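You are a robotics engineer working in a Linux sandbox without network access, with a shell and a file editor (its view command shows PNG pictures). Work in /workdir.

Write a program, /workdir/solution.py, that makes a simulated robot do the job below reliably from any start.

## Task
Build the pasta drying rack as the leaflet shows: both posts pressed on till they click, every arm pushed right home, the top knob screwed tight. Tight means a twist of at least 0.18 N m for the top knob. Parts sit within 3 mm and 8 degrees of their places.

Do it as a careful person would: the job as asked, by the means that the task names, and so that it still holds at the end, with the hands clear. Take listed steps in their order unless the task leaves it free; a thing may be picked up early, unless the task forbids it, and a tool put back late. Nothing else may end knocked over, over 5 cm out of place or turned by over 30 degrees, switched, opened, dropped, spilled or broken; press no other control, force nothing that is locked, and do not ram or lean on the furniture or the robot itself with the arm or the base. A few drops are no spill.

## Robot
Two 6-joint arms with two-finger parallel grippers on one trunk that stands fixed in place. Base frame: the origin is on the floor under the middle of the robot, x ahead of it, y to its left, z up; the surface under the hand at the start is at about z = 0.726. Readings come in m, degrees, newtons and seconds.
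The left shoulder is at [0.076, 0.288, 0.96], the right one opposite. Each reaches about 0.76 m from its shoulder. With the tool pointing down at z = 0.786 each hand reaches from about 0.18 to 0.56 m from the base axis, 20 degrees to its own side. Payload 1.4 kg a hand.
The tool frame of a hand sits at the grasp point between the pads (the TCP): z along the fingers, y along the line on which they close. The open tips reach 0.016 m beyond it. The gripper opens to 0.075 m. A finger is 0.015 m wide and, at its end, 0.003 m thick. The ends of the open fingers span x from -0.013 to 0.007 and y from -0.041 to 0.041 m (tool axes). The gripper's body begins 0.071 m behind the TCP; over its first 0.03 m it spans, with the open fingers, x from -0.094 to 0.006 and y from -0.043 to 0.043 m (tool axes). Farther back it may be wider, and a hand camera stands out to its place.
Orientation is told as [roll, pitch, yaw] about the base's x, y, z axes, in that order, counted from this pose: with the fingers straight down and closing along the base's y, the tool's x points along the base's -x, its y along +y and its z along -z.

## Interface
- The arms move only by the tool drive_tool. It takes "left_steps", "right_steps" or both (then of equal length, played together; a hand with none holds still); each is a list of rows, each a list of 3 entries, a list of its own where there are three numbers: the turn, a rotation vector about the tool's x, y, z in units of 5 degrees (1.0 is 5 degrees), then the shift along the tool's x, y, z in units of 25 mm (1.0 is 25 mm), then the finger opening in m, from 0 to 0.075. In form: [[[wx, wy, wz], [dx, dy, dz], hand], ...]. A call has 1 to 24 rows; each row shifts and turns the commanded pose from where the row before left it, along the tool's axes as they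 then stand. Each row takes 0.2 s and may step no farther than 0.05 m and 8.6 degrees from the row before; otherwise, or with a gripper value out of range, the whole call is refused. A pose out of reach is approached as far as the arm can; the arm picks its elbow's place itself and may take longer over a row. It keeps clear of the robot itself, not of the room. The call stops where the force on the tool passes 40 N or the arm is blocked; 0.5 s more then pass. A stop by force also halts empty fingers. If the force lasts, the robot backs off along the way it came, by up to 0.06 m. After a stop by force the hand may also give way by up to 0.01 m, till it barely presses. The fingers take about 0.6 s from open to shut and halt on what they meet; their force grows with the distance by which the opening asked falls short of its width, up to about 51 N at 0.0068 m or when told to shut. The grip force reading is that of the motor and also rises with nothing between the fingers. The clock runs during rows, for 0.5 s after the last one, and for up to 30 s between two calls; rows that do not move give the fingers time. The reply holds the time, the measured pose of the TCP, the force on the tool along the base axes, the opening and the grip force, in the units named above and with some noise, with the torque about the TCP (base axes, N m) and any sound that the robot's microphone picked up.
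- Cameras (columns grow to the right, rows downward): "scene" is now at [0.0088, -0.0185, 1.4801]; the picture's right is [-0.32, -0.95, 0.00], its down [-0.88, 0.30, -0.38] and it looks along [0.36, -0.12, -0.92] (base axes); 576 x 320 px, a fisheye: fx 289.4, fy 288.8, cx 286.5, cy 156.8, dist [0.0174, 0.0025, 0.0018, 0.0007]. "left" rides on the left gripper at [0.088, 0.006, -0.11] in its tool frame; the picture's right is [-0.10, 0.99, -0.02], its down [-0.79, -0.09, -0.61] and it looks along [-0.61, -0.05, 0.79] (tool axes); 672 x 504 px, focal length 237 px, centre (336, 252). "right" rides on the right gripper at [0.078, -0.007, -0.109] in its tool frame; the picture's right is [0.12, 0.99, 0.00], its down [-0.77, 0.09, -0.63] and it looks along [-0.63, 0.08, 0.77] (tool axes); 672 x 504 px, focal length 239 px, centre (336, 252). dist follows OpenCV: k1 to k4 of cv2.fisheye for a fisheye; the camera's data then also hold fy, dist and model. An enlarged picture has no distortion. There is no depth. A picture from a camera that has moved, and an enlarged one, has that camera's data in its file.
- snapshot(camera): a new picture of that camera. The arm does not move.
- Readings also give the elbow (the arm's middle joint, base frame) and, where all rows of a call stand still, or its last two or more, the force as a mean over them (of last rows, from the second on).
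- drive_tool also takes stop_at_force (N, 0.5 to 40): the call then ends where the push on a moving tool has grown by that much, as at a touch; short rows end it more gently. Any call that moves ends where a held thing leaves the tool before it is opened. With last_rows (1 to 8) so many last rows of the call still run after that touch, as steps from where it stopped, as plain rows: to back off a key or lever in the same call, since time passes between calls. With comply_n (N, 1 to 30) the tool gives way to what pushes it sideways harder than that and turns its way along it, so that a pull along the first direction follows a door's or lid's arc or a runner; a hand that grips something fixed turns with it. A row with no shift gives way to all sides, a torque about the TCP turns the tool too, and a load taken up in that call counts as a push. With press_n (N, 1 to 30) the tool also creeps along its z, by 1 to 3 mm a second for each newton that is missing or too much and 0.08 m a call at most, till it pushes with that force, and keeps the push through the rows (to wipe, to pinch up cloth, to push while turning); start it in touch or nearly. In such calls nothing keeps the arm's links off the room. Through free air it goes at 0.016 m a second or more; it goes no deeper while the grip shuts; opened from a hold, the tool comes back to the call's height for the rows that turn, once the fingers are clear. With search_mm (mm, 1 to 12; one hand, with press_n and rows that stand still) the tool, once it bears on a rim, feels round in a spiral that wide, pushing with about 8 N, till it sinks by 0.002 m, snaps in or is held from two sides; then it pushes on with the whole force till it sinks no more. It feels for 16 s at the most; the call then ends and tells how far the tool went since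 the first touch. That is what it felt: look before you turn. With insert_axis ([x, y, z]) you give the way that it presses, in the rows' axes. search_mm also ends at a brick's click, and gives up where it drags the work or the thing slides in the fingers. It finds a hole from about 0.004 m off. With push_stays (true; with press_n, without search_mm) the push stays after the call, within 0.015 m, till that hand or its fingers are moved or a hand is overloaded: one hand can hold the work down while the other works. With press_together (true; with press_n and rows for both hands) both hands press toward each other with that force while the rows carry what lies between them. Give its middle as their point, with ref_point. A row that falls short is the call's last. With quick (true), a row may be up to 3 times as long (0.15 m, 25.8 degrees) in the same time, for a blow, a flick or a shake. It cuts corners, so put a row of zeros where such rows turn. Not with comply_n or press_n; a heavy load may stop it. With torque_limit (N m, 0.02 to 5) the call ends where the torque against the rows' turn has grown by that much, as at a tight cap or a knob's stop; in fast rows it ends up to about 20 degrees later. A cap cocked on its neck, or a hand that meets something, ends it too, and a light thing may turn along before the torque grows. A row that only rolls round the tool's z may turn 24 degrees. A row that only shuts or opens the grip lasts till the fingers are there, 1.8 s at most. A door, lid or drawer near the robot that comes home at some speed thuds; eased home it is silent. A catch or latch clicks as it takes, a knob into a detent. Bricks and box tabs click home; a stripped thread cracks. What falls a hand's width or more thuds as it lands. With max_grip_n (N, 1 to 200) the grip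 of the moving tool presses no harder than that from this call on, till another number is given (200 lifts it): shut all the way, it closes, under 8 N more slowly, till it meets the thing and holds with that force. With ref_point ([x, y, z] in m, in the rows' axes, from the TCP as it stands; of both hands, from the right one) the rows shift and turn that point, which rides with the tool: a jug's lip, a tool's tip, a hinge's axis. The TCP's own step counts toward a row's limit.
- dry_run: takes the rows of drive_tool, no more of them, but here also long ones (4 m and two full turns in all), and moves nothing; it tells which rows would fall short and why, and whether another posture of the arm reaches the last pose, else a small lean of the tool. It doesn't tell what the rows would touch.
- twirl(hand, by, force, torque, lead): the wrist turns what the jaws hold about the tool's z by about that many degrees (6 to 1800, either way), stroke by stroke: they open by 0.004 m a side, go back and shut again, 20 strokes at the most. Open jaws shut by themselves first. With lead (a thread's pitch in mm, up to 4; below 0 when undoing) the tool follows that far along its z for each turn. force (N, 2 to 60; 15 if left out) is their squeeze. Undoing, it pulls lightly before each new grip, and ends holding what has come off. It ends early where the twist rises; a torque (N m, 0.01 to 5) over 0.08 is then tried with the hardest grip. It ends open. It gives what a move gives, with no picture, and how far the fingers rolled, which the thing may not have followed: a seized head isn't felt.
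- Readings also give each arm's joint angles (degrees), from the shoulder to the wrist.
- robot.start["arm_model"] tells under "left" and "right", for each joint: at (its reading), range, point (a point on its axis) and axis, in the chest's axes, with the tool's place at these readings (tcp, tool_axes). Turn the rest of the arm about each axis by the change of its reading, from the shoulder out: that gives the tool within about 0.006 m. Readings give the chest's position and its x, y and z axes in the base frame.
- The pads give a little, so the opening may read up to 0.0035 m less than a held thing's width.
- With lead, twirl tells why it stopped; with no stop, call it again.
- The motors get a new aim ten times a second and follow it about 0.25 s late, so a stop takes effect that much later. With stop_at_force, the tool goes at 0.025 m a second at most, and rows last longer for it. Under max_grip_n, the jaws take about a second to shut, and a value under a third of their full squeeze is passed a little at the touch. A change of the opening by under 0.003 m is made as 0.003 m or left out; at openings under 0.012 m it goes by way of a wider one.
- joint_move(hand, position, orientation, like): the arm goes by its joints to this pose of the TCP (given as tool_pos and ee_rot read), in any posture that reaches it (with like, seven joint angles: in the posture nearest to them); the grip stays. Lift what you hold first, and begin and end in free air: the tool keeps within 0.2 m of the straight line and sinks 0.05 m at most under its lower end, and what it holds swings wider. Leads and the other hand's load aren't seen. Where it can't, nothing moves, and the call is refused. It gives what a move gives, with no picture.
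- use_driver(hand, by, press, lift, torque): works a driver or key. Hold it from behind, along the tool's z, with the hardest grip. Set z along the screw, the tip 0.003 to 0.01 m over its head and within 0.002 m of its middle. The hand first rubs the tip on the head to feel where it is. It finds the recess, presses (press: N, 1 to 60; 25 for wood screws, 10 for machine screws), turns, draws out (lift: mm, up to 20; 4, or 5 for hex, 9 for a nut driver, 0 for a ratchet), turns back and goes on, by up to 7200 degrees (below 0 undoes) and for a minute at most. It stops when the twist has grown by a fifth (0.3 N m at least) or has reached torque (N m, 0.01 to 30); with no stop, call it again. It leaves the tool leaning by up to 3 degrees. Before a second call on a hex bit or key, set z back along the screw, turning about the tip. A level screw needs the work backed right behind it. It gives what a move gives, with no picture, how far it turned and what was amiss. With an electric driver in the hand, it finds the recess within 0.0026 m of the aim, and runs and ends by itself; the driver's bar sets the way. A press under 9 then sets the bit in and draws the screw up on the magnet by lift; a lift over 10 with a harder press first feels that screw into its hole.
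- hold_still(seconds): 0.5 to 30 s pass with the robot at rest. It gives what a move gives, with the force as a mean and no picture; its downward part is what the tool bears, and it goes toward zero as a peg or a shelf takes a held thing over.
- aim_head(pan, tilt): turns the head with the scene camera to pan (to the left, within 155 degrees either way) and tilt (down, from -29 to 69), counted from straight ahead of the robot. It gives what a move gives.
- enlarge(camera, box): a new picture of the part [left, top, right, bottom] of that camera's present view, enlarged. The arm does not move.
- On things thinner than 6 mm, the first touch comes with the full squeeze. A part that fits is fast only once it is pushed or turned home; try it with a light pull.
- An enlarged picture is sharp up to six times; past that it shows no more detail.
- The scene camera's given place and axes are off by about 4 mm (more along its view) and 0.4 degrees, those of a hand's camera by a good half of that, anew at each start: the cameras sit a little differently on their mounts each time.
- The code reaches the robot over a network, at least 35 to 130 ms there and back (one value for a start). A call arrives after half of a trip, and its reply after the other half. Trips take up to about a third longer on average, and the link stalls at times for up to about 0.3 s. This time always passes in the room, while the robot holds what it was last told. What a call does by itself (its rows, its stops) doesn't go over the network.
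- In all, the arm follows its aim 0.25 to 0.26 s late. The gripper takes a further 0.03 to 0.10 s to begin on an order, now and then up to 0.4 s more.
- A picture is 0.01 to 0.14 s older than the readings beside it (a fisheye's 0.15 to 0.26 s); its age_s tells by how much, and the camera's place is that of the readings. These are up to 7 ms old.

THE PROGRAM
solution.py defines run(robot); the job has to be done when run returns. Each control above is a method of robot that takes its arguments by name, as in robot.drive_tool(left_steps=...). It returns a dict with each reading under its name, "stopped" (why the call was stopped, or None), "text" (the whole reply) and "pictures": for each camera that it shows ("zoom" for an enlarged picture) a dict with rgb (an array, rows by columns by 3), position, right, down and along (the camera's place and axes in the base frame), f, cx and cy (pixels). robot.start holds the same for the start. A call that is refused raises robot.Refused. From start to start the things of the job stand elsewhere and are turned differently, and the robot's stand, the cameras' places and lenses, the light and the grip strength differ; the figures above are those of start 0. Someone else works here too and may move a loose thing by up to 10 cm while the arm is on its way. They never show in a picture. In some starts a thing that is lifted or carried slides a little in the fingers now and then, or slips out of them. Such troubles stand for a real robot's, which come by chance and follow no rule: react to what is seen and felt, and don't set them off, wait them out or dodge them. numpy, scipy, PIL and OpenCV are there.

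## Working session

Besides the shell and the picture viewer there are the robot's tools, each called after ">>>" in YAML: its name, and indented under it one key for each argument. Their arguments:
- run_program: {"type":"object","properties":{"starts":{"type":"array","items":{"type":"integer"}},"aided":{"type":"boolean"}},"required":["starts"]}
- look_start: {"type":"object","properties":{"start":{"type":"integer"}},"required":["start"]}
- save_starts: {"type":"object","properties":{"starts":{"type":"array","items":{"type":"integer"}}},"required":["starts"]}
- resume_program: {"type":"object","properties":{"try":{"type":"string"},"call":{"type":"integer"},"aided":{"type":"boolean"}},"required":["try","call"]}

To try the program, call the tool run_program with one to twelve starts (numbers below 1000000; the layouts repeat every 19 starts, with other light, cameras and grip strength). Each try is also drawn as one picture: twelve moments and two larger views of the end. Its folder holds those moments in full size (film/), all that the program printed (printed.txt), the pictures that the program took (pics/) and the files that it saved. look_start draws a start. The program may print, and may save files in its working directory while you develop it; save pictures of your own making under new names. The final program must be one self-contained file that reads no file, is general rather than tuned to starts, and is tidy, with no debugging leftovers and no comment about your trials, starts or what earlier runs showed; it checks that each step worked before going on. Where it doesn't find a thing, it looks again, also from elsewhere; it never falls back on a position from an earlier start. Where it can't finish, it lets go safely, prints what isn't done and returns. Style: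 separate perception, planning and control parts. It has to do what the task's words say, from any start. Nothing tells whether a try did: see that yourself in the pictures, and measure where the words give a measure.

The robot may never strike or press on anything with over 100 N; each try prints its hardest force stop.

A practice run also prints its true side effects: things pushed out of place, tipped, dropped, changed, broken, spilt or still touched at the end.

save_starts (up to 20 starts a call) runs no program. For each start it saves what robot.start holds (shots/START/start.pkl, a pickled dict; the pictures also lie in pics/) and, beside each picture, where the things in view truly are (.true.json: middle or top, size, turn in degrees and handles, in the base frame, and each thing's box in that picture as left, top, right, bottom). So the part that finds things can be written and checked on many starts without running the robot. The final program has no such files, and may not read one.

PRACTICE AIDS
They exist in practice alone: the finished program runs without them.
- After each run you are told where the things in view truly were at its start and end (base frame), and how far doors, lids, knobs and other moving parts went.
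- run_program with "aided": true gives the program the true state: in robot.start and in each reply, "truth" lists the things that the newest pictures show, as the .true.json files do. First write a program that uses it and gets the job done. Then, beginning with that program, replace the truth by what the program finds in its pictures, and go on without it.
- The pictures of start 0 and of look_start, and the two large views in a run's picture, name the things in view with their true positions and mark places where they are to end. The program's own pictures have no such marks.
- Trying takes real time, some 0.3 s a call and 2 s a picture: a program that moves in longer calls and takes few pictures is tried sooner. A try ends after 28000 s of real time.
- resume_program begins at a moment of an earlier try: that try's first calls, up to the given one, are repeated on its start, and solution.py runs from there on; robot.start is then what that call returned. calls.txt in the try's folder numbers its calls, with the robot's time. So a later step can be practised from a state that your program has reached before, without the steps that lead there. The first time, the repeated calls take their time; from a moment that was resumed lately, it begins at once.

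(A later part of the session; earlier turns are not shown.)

View /workdir/view/ends078_0.png

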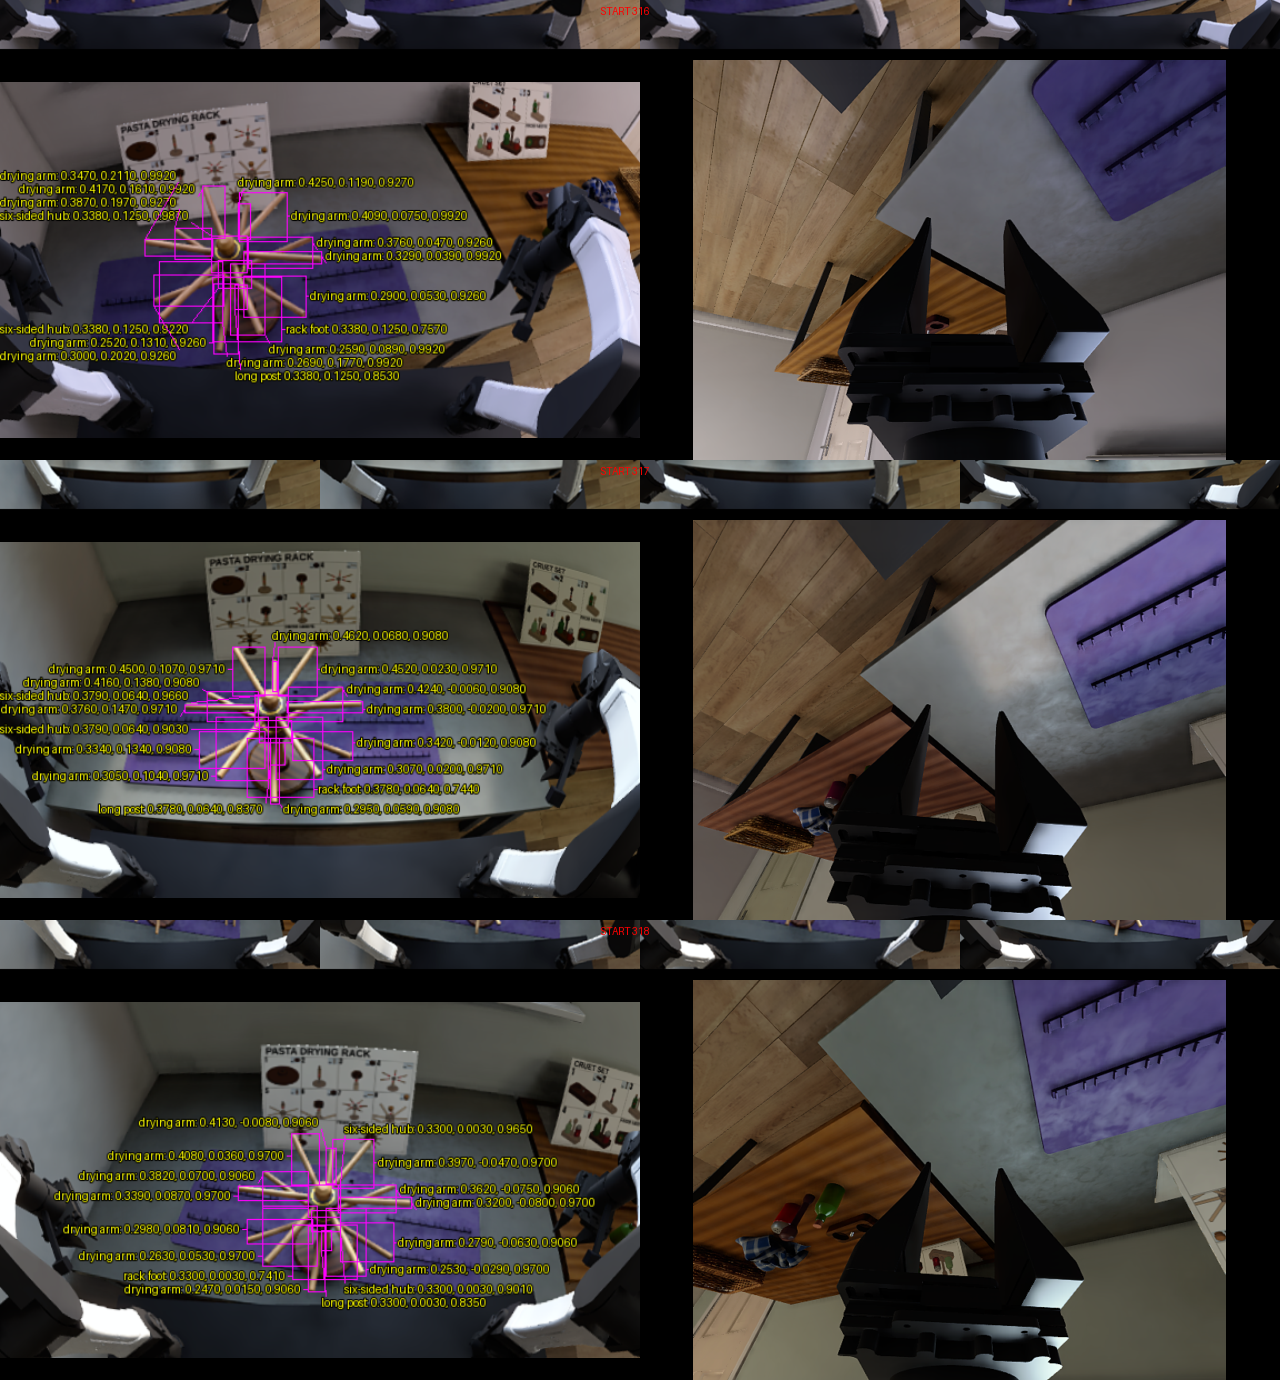

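View /workdir/view/ends078_1.png

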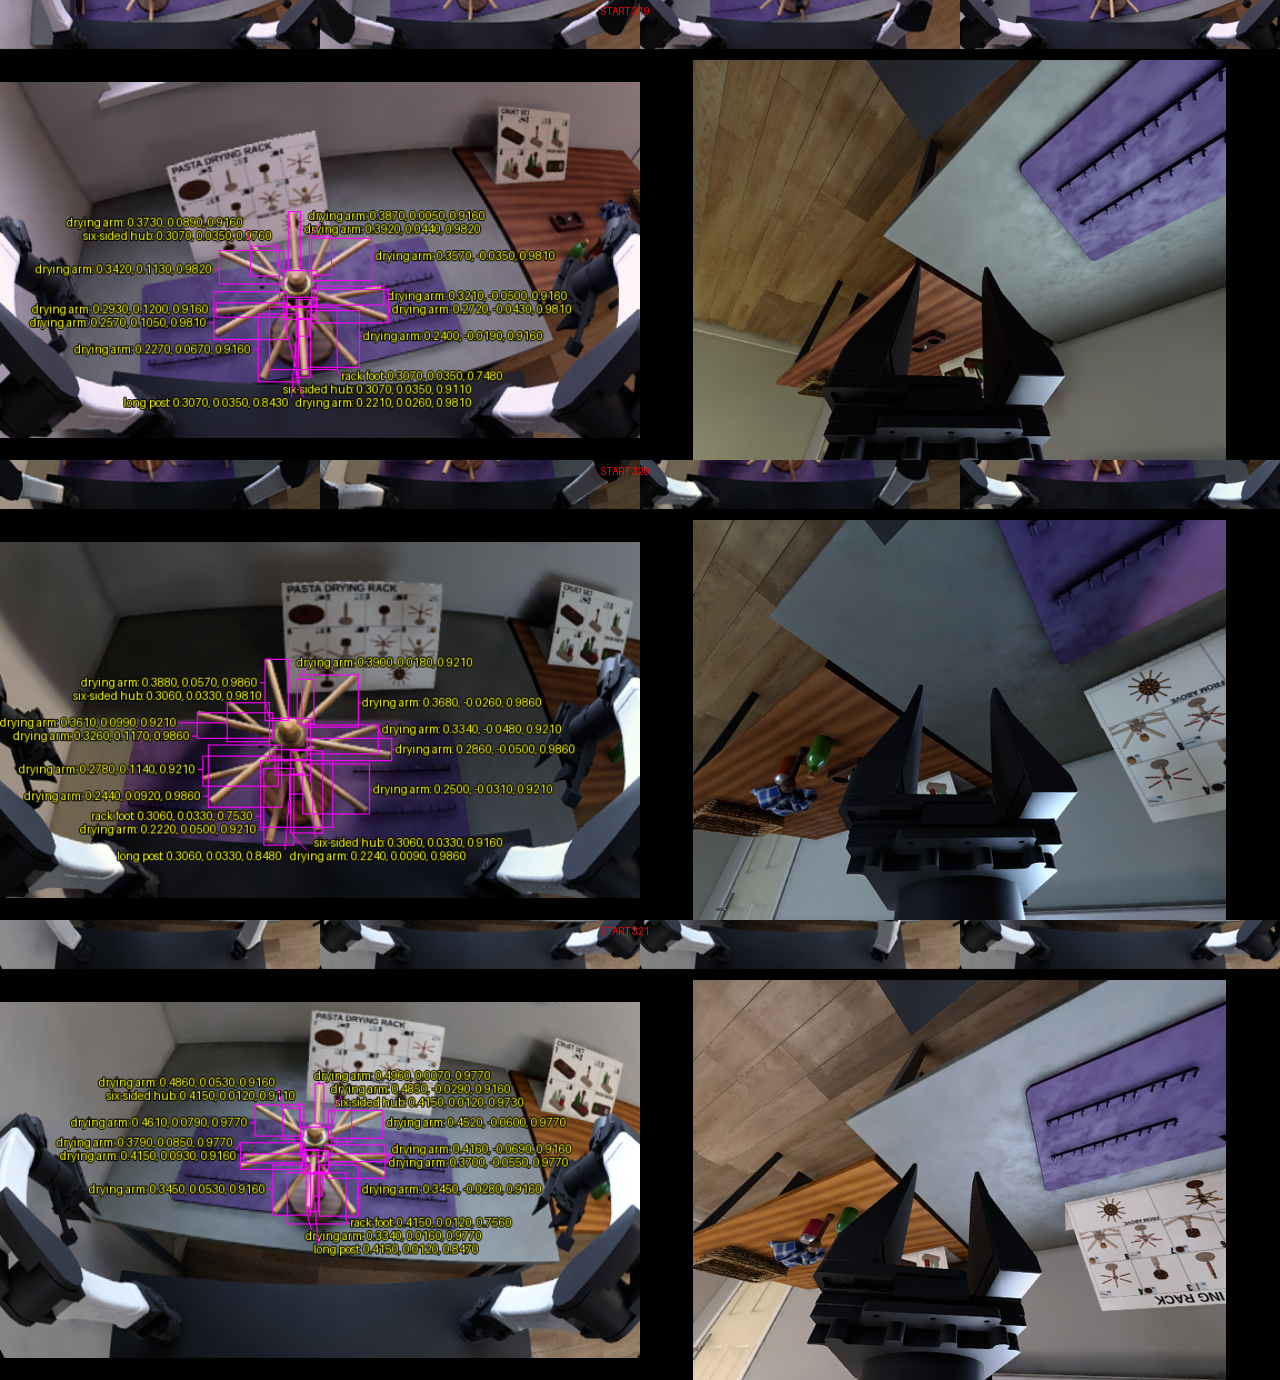

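View /workdir/view/ends078_2.png

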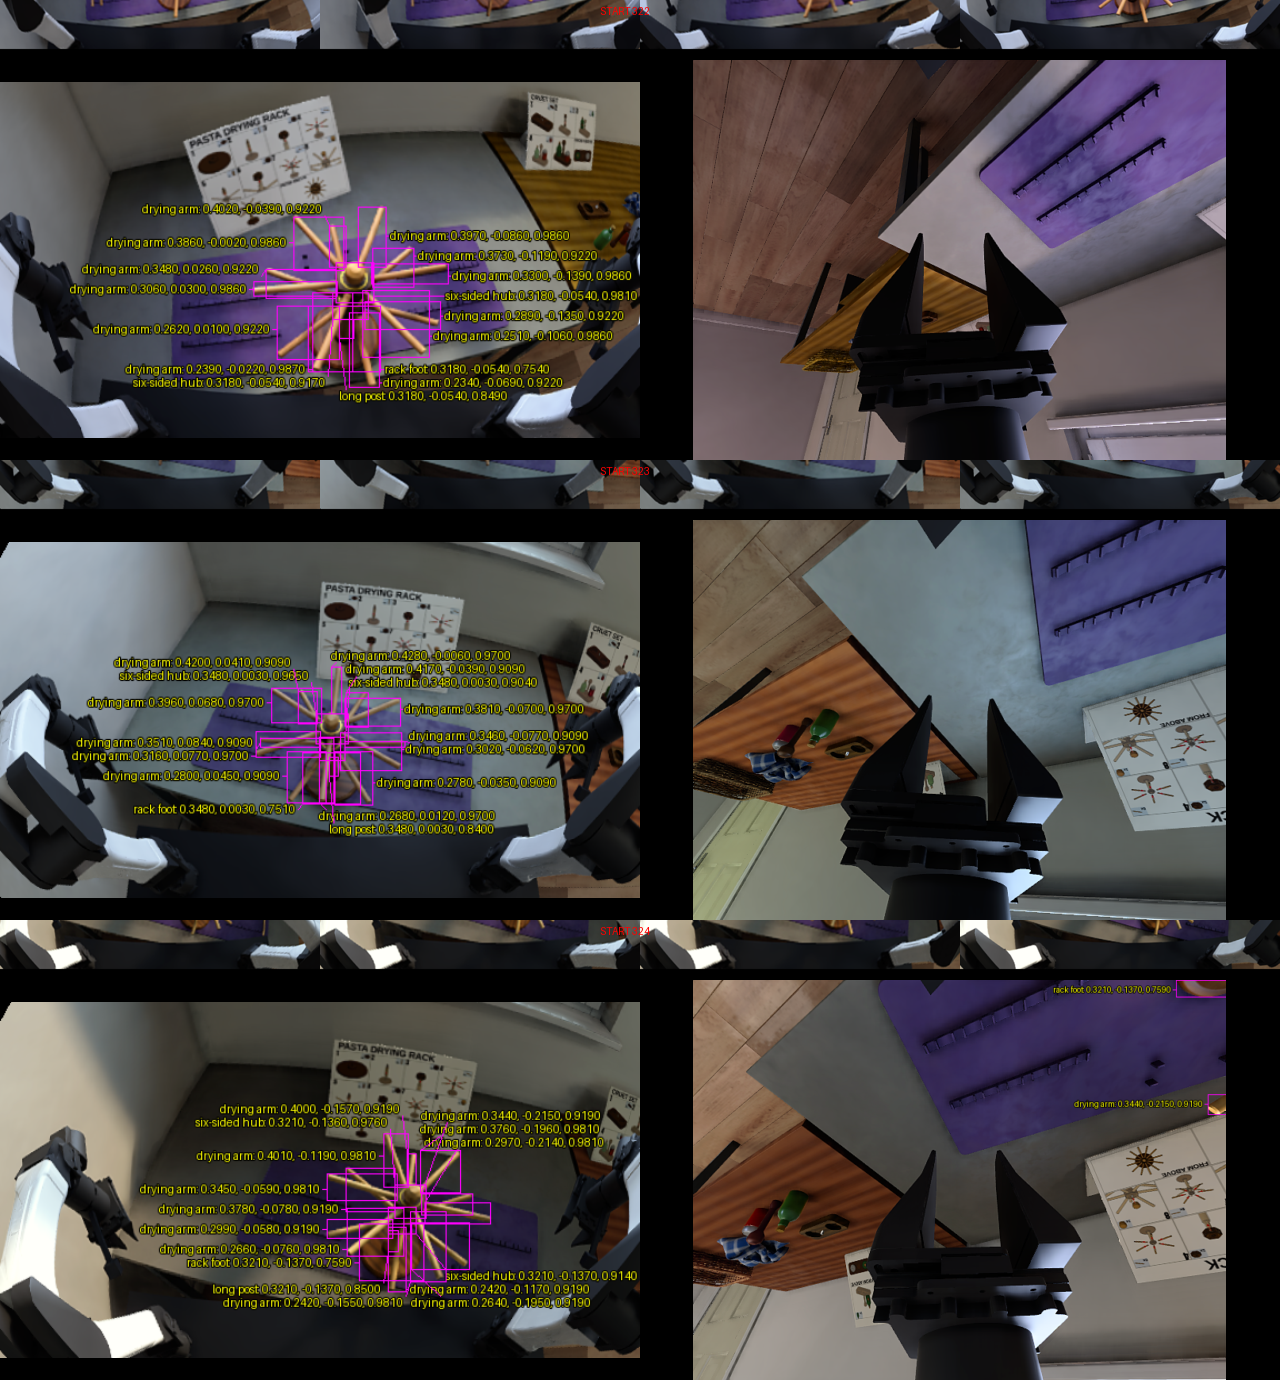

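View /workdir/view/ends078_3.png

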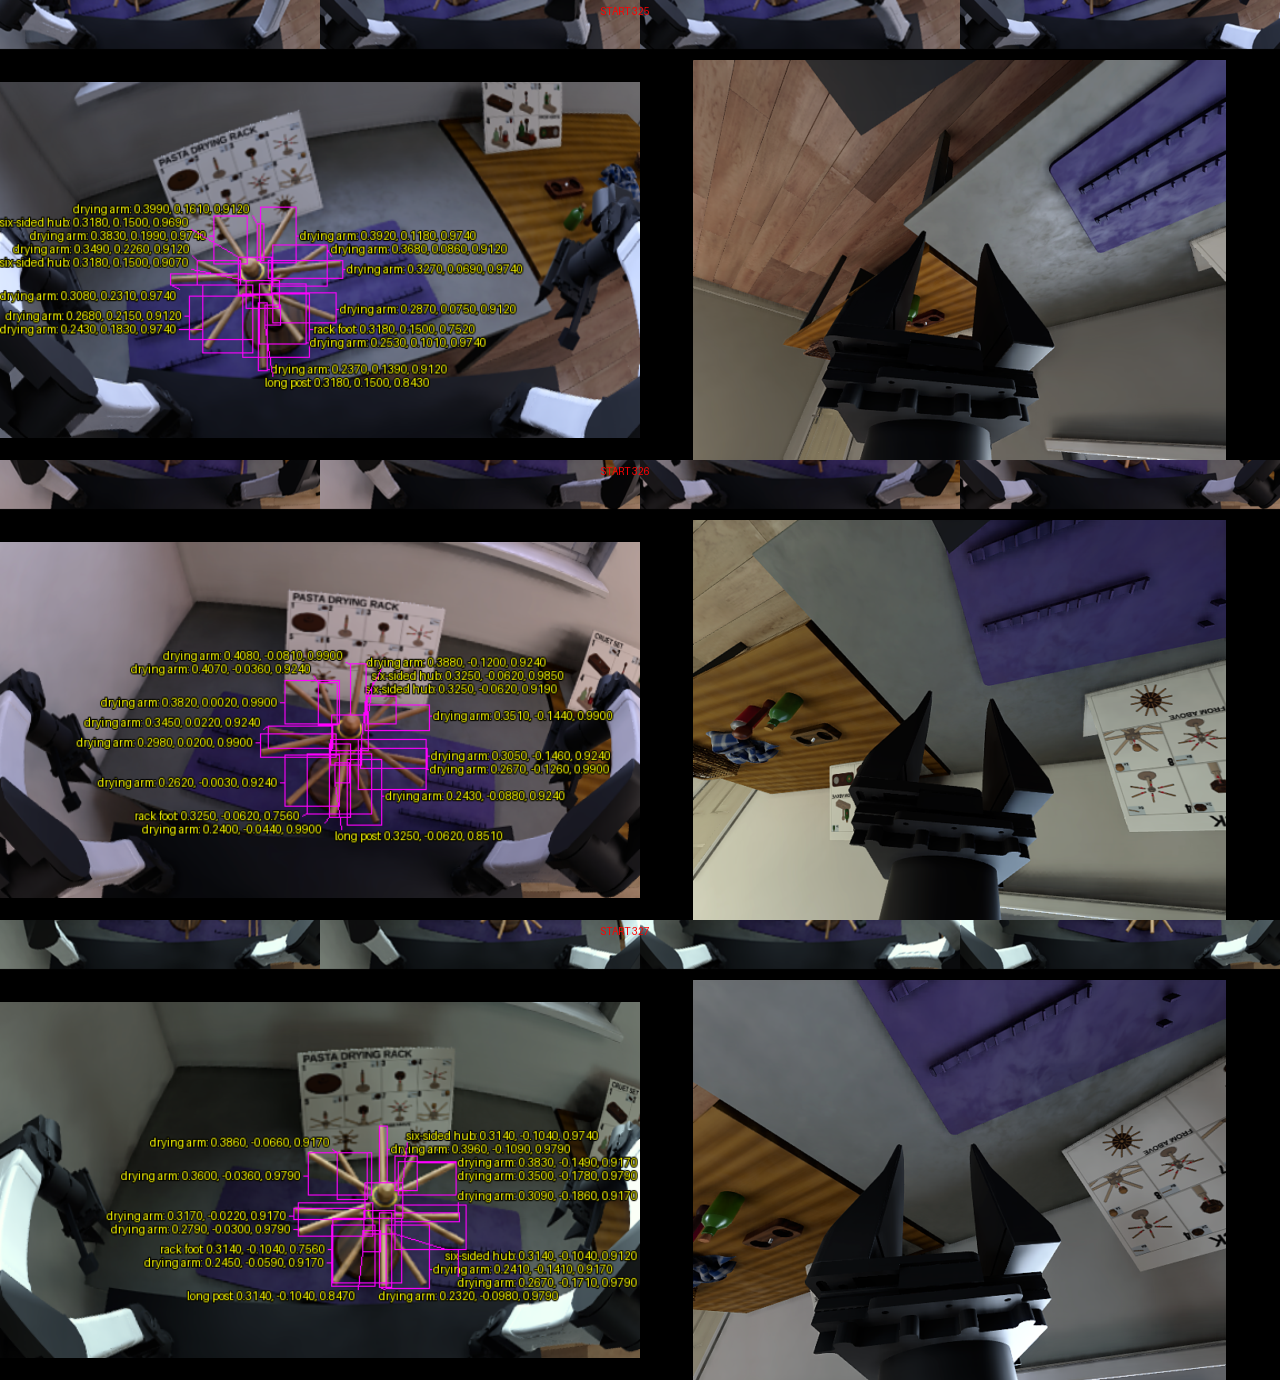

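```bash
cd /workdir && cat > /tmp/m.py <<'E'
import numpy as np
D={
316:([(338,125,922),(338,125,987)],"347 211 992;417 161 992;387 197 927;425 119 927;409 75 992;376 47 926;329 39 992;290 53 926;252 131 926;300 202 926;259 89 992;269 177 992"),
317:([(379,64,903),(379,64,966)],"462 68 908;450 107 971;416 138 908;376 147 971;334 134 908;305 104 971;452 23 971;424 -6 908;380 -20 971;342 -12 908;307 20 971;295 59 908"),
318:([(330,3,901),(330,3,965)],"413 -8 906;408 36 970;382 70 906;339 87 970;298 81 906;263 53 970;247 15 906;397 -47 970;362 -75 906;320 -80 970;279 -63 906;253 -29 970"),
319:([(307,35,911),(307,35,976)],"373 89 916;342 113 982;293 120 916;257 105 981;227 67 916;387 5 916;392 44 982;357 -35 981;321 -50 916;272 -43 981;240 -19 916;221 26 981"),
320:([(306,33,916),(306,33,981)],"390 18 921;388 57 986;361 99 921;326 117 986;278 114 921;244 92 986;222 50 921;368 -26 986;334 -48 921;286 -50 986;250 -31 921;224 9 986"),
321:([(415,12,911),(415,12,973)],"486 53 916;461 79 977;379 85 977;415 93 916;345 53 916;496 7 977;485 -29 916;452 -60 977;416 -69 916;370 -55 977;345 -28 916;334 16 977"),
322:([(318,-54,917),(318,-54,981)],"402 -39 922;386 -2 986;348 26 922;306 30 986;262 10 922;239 -22 987;397 -86 986;373 -119 922;330 -139 986;289 -135 922;251 -106 986;234 -69 922"),
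323:([(348,3,904),(348,3,965)],"420 41 909;396 68 970;351 84 909;316 77 970;280 45 909;428 -6 970;417 -39 909;381 -70 970;346 -77 909;302 -62 970;278 -35 909;268 12 970"),
324:([(321,-137,914),(321,-136,976)],"400 -157 919;401 -119 981;345 -59 981;378 -78 919;299 -58 919;266 -76 981;242 -155 981;344 -215 919;376 -196 981;297 -214 981;242 -117 919;264 -195 919"),
325:([(318,150,907),(318,150,969)],"399 161 912;383 199 974;349 226 912;308 231 974;268 215 912;243 183 974;392 118 974;368 86 912;327 69 974;287 75 912;253 101 974;237 139 912"),
326:([(325,-62,919),(325,-62,985)],"408 -81 990;407 -36 924;382 2 990;345 22 924;298 20 990;262 -3 924;240 -44 990;388 -120 924;351 -144 990;305 -146 924;267 -126 990;243 -88 924"),
327:([(314,-104,912),(314,-104,974)],"386 -66 917;360 -36 979;317 -22 917;279 -30 979;245 -59 917;396 -109 979;383 -149 917;350 -178 979;309 -186 917;241 -141 917;267 -171 979;232 -98 979"),
}
for s,(H,A) in D.items():
    A=np.array([x.split() for x in A.split(';')],float); out=[]; ph=[]
    for h in np.array(H,float):
        d=A[np.abs(A[:,2]-h[2]-5)<20]-h
        a=np.arctan2(d[:,1],d[:,0]); p=np.angle(np.exp(6j*a).sum())/6; ph.append(np.degrees(p))
        k=np.round((a-p)/(np.pi/3)); e=a-p-k*np.pi/3; r=np.hypot(d[:,0],d[:,1])
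        out.append('n%d holes%d side %.1f r %.1f-%.1f dz %d-%d'%(len(d),len(set(k%6)),np.abs(r*np.sin(e)).max(),r.min(),r.max(),d[:,2].min(),d[:,2].max()))
    print(s,' | '.join(out),'| stagger %.1f'%((ph[1]-ph[0])%60),'hub gap',H[1][2]-H[0][2])
E
python /tmp/m.py
```

```text
316 n6 holes6 side 0.5 r 85.9-87.2 dz 4-5 | n6 holes6 side 1.7 r 86.4-86.8 dz 5-5 | stagger 28.1 hub gap 65
317 n6 holes6 side 1.3 r 82.7-84.5 dz 5-5 | n6 holes6 side 1.1 r 83.0-84.4 dz 5-5 | stagger 28.1 hub gap 63
318 n6 holes6 side 0.7 r 83.4-84.8 dz 5-5 | n6 holes6 side 1.0 r 83.4-84.7 dz 5-5 | stagger 31.0 hub gap 64
319 n6 holes6 side 1.3 r 85.3-86.2 dz 5-5 | n6 holes6 side 0.4 r 85.5-86.5 dz 5-6 | stagger 26.7 hub gap 65
320 n6 holes6 side 1.4 r 85.0-85.9 dz 5-5 | n6 holes6 side 0.3 r 85.4-86.3 dz 5-5 | stagger 27.2 hub gap 65
321 n6 holes6 side 1.1 r 80.6-82.0 dz 5-5 | n6 holes6 side 1.3 r 80.7-81.4 dz 4-4 | stagger 26.5 hub gap 62
322 n6 holes6 side 1.4 r 85.0-86.0 dz 5-5 | n6 holes6 side 0.7 r 84.8-85.8 dz 5-6 | stagger 27.6 hub gap 64
323 n6 holes6 side 0.7 r 79.6-81.4 dz 5-5 | n6 holes6 side 1.2 r 79.6-80.8 dz 5-5 | stagger 25.6 hub gap 61
324 n6 holes6 side 0.8 r 81.3-82.0 dz 5-5 | n6 holes6 side 1.2 r 80.7-81.8 dz 5-5 | stagger 26.8 hub gap 62
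325 n6 holes6 side 0.4 r 81.2-82.1 dz 5-5 | n6 holes6 side 0.7 r 80.6-81.9 dz 5-5 | stagger 29.0 hub gap 62
326 n6 holes6 side 0.8 r 85.6-86.3 dz 5-5 | n6 holes6 side 1.1 r 85.1-86.9 dz 5-5 | stagger 30.7 hub gap 66
327 n6 holes6 side 1.1 r 81.4-82.4 dz 5-5 | n6 holes6 side 1.1 r 81.8-82.3 dz 5-5 | stagger 28.6 hub gap 62
```

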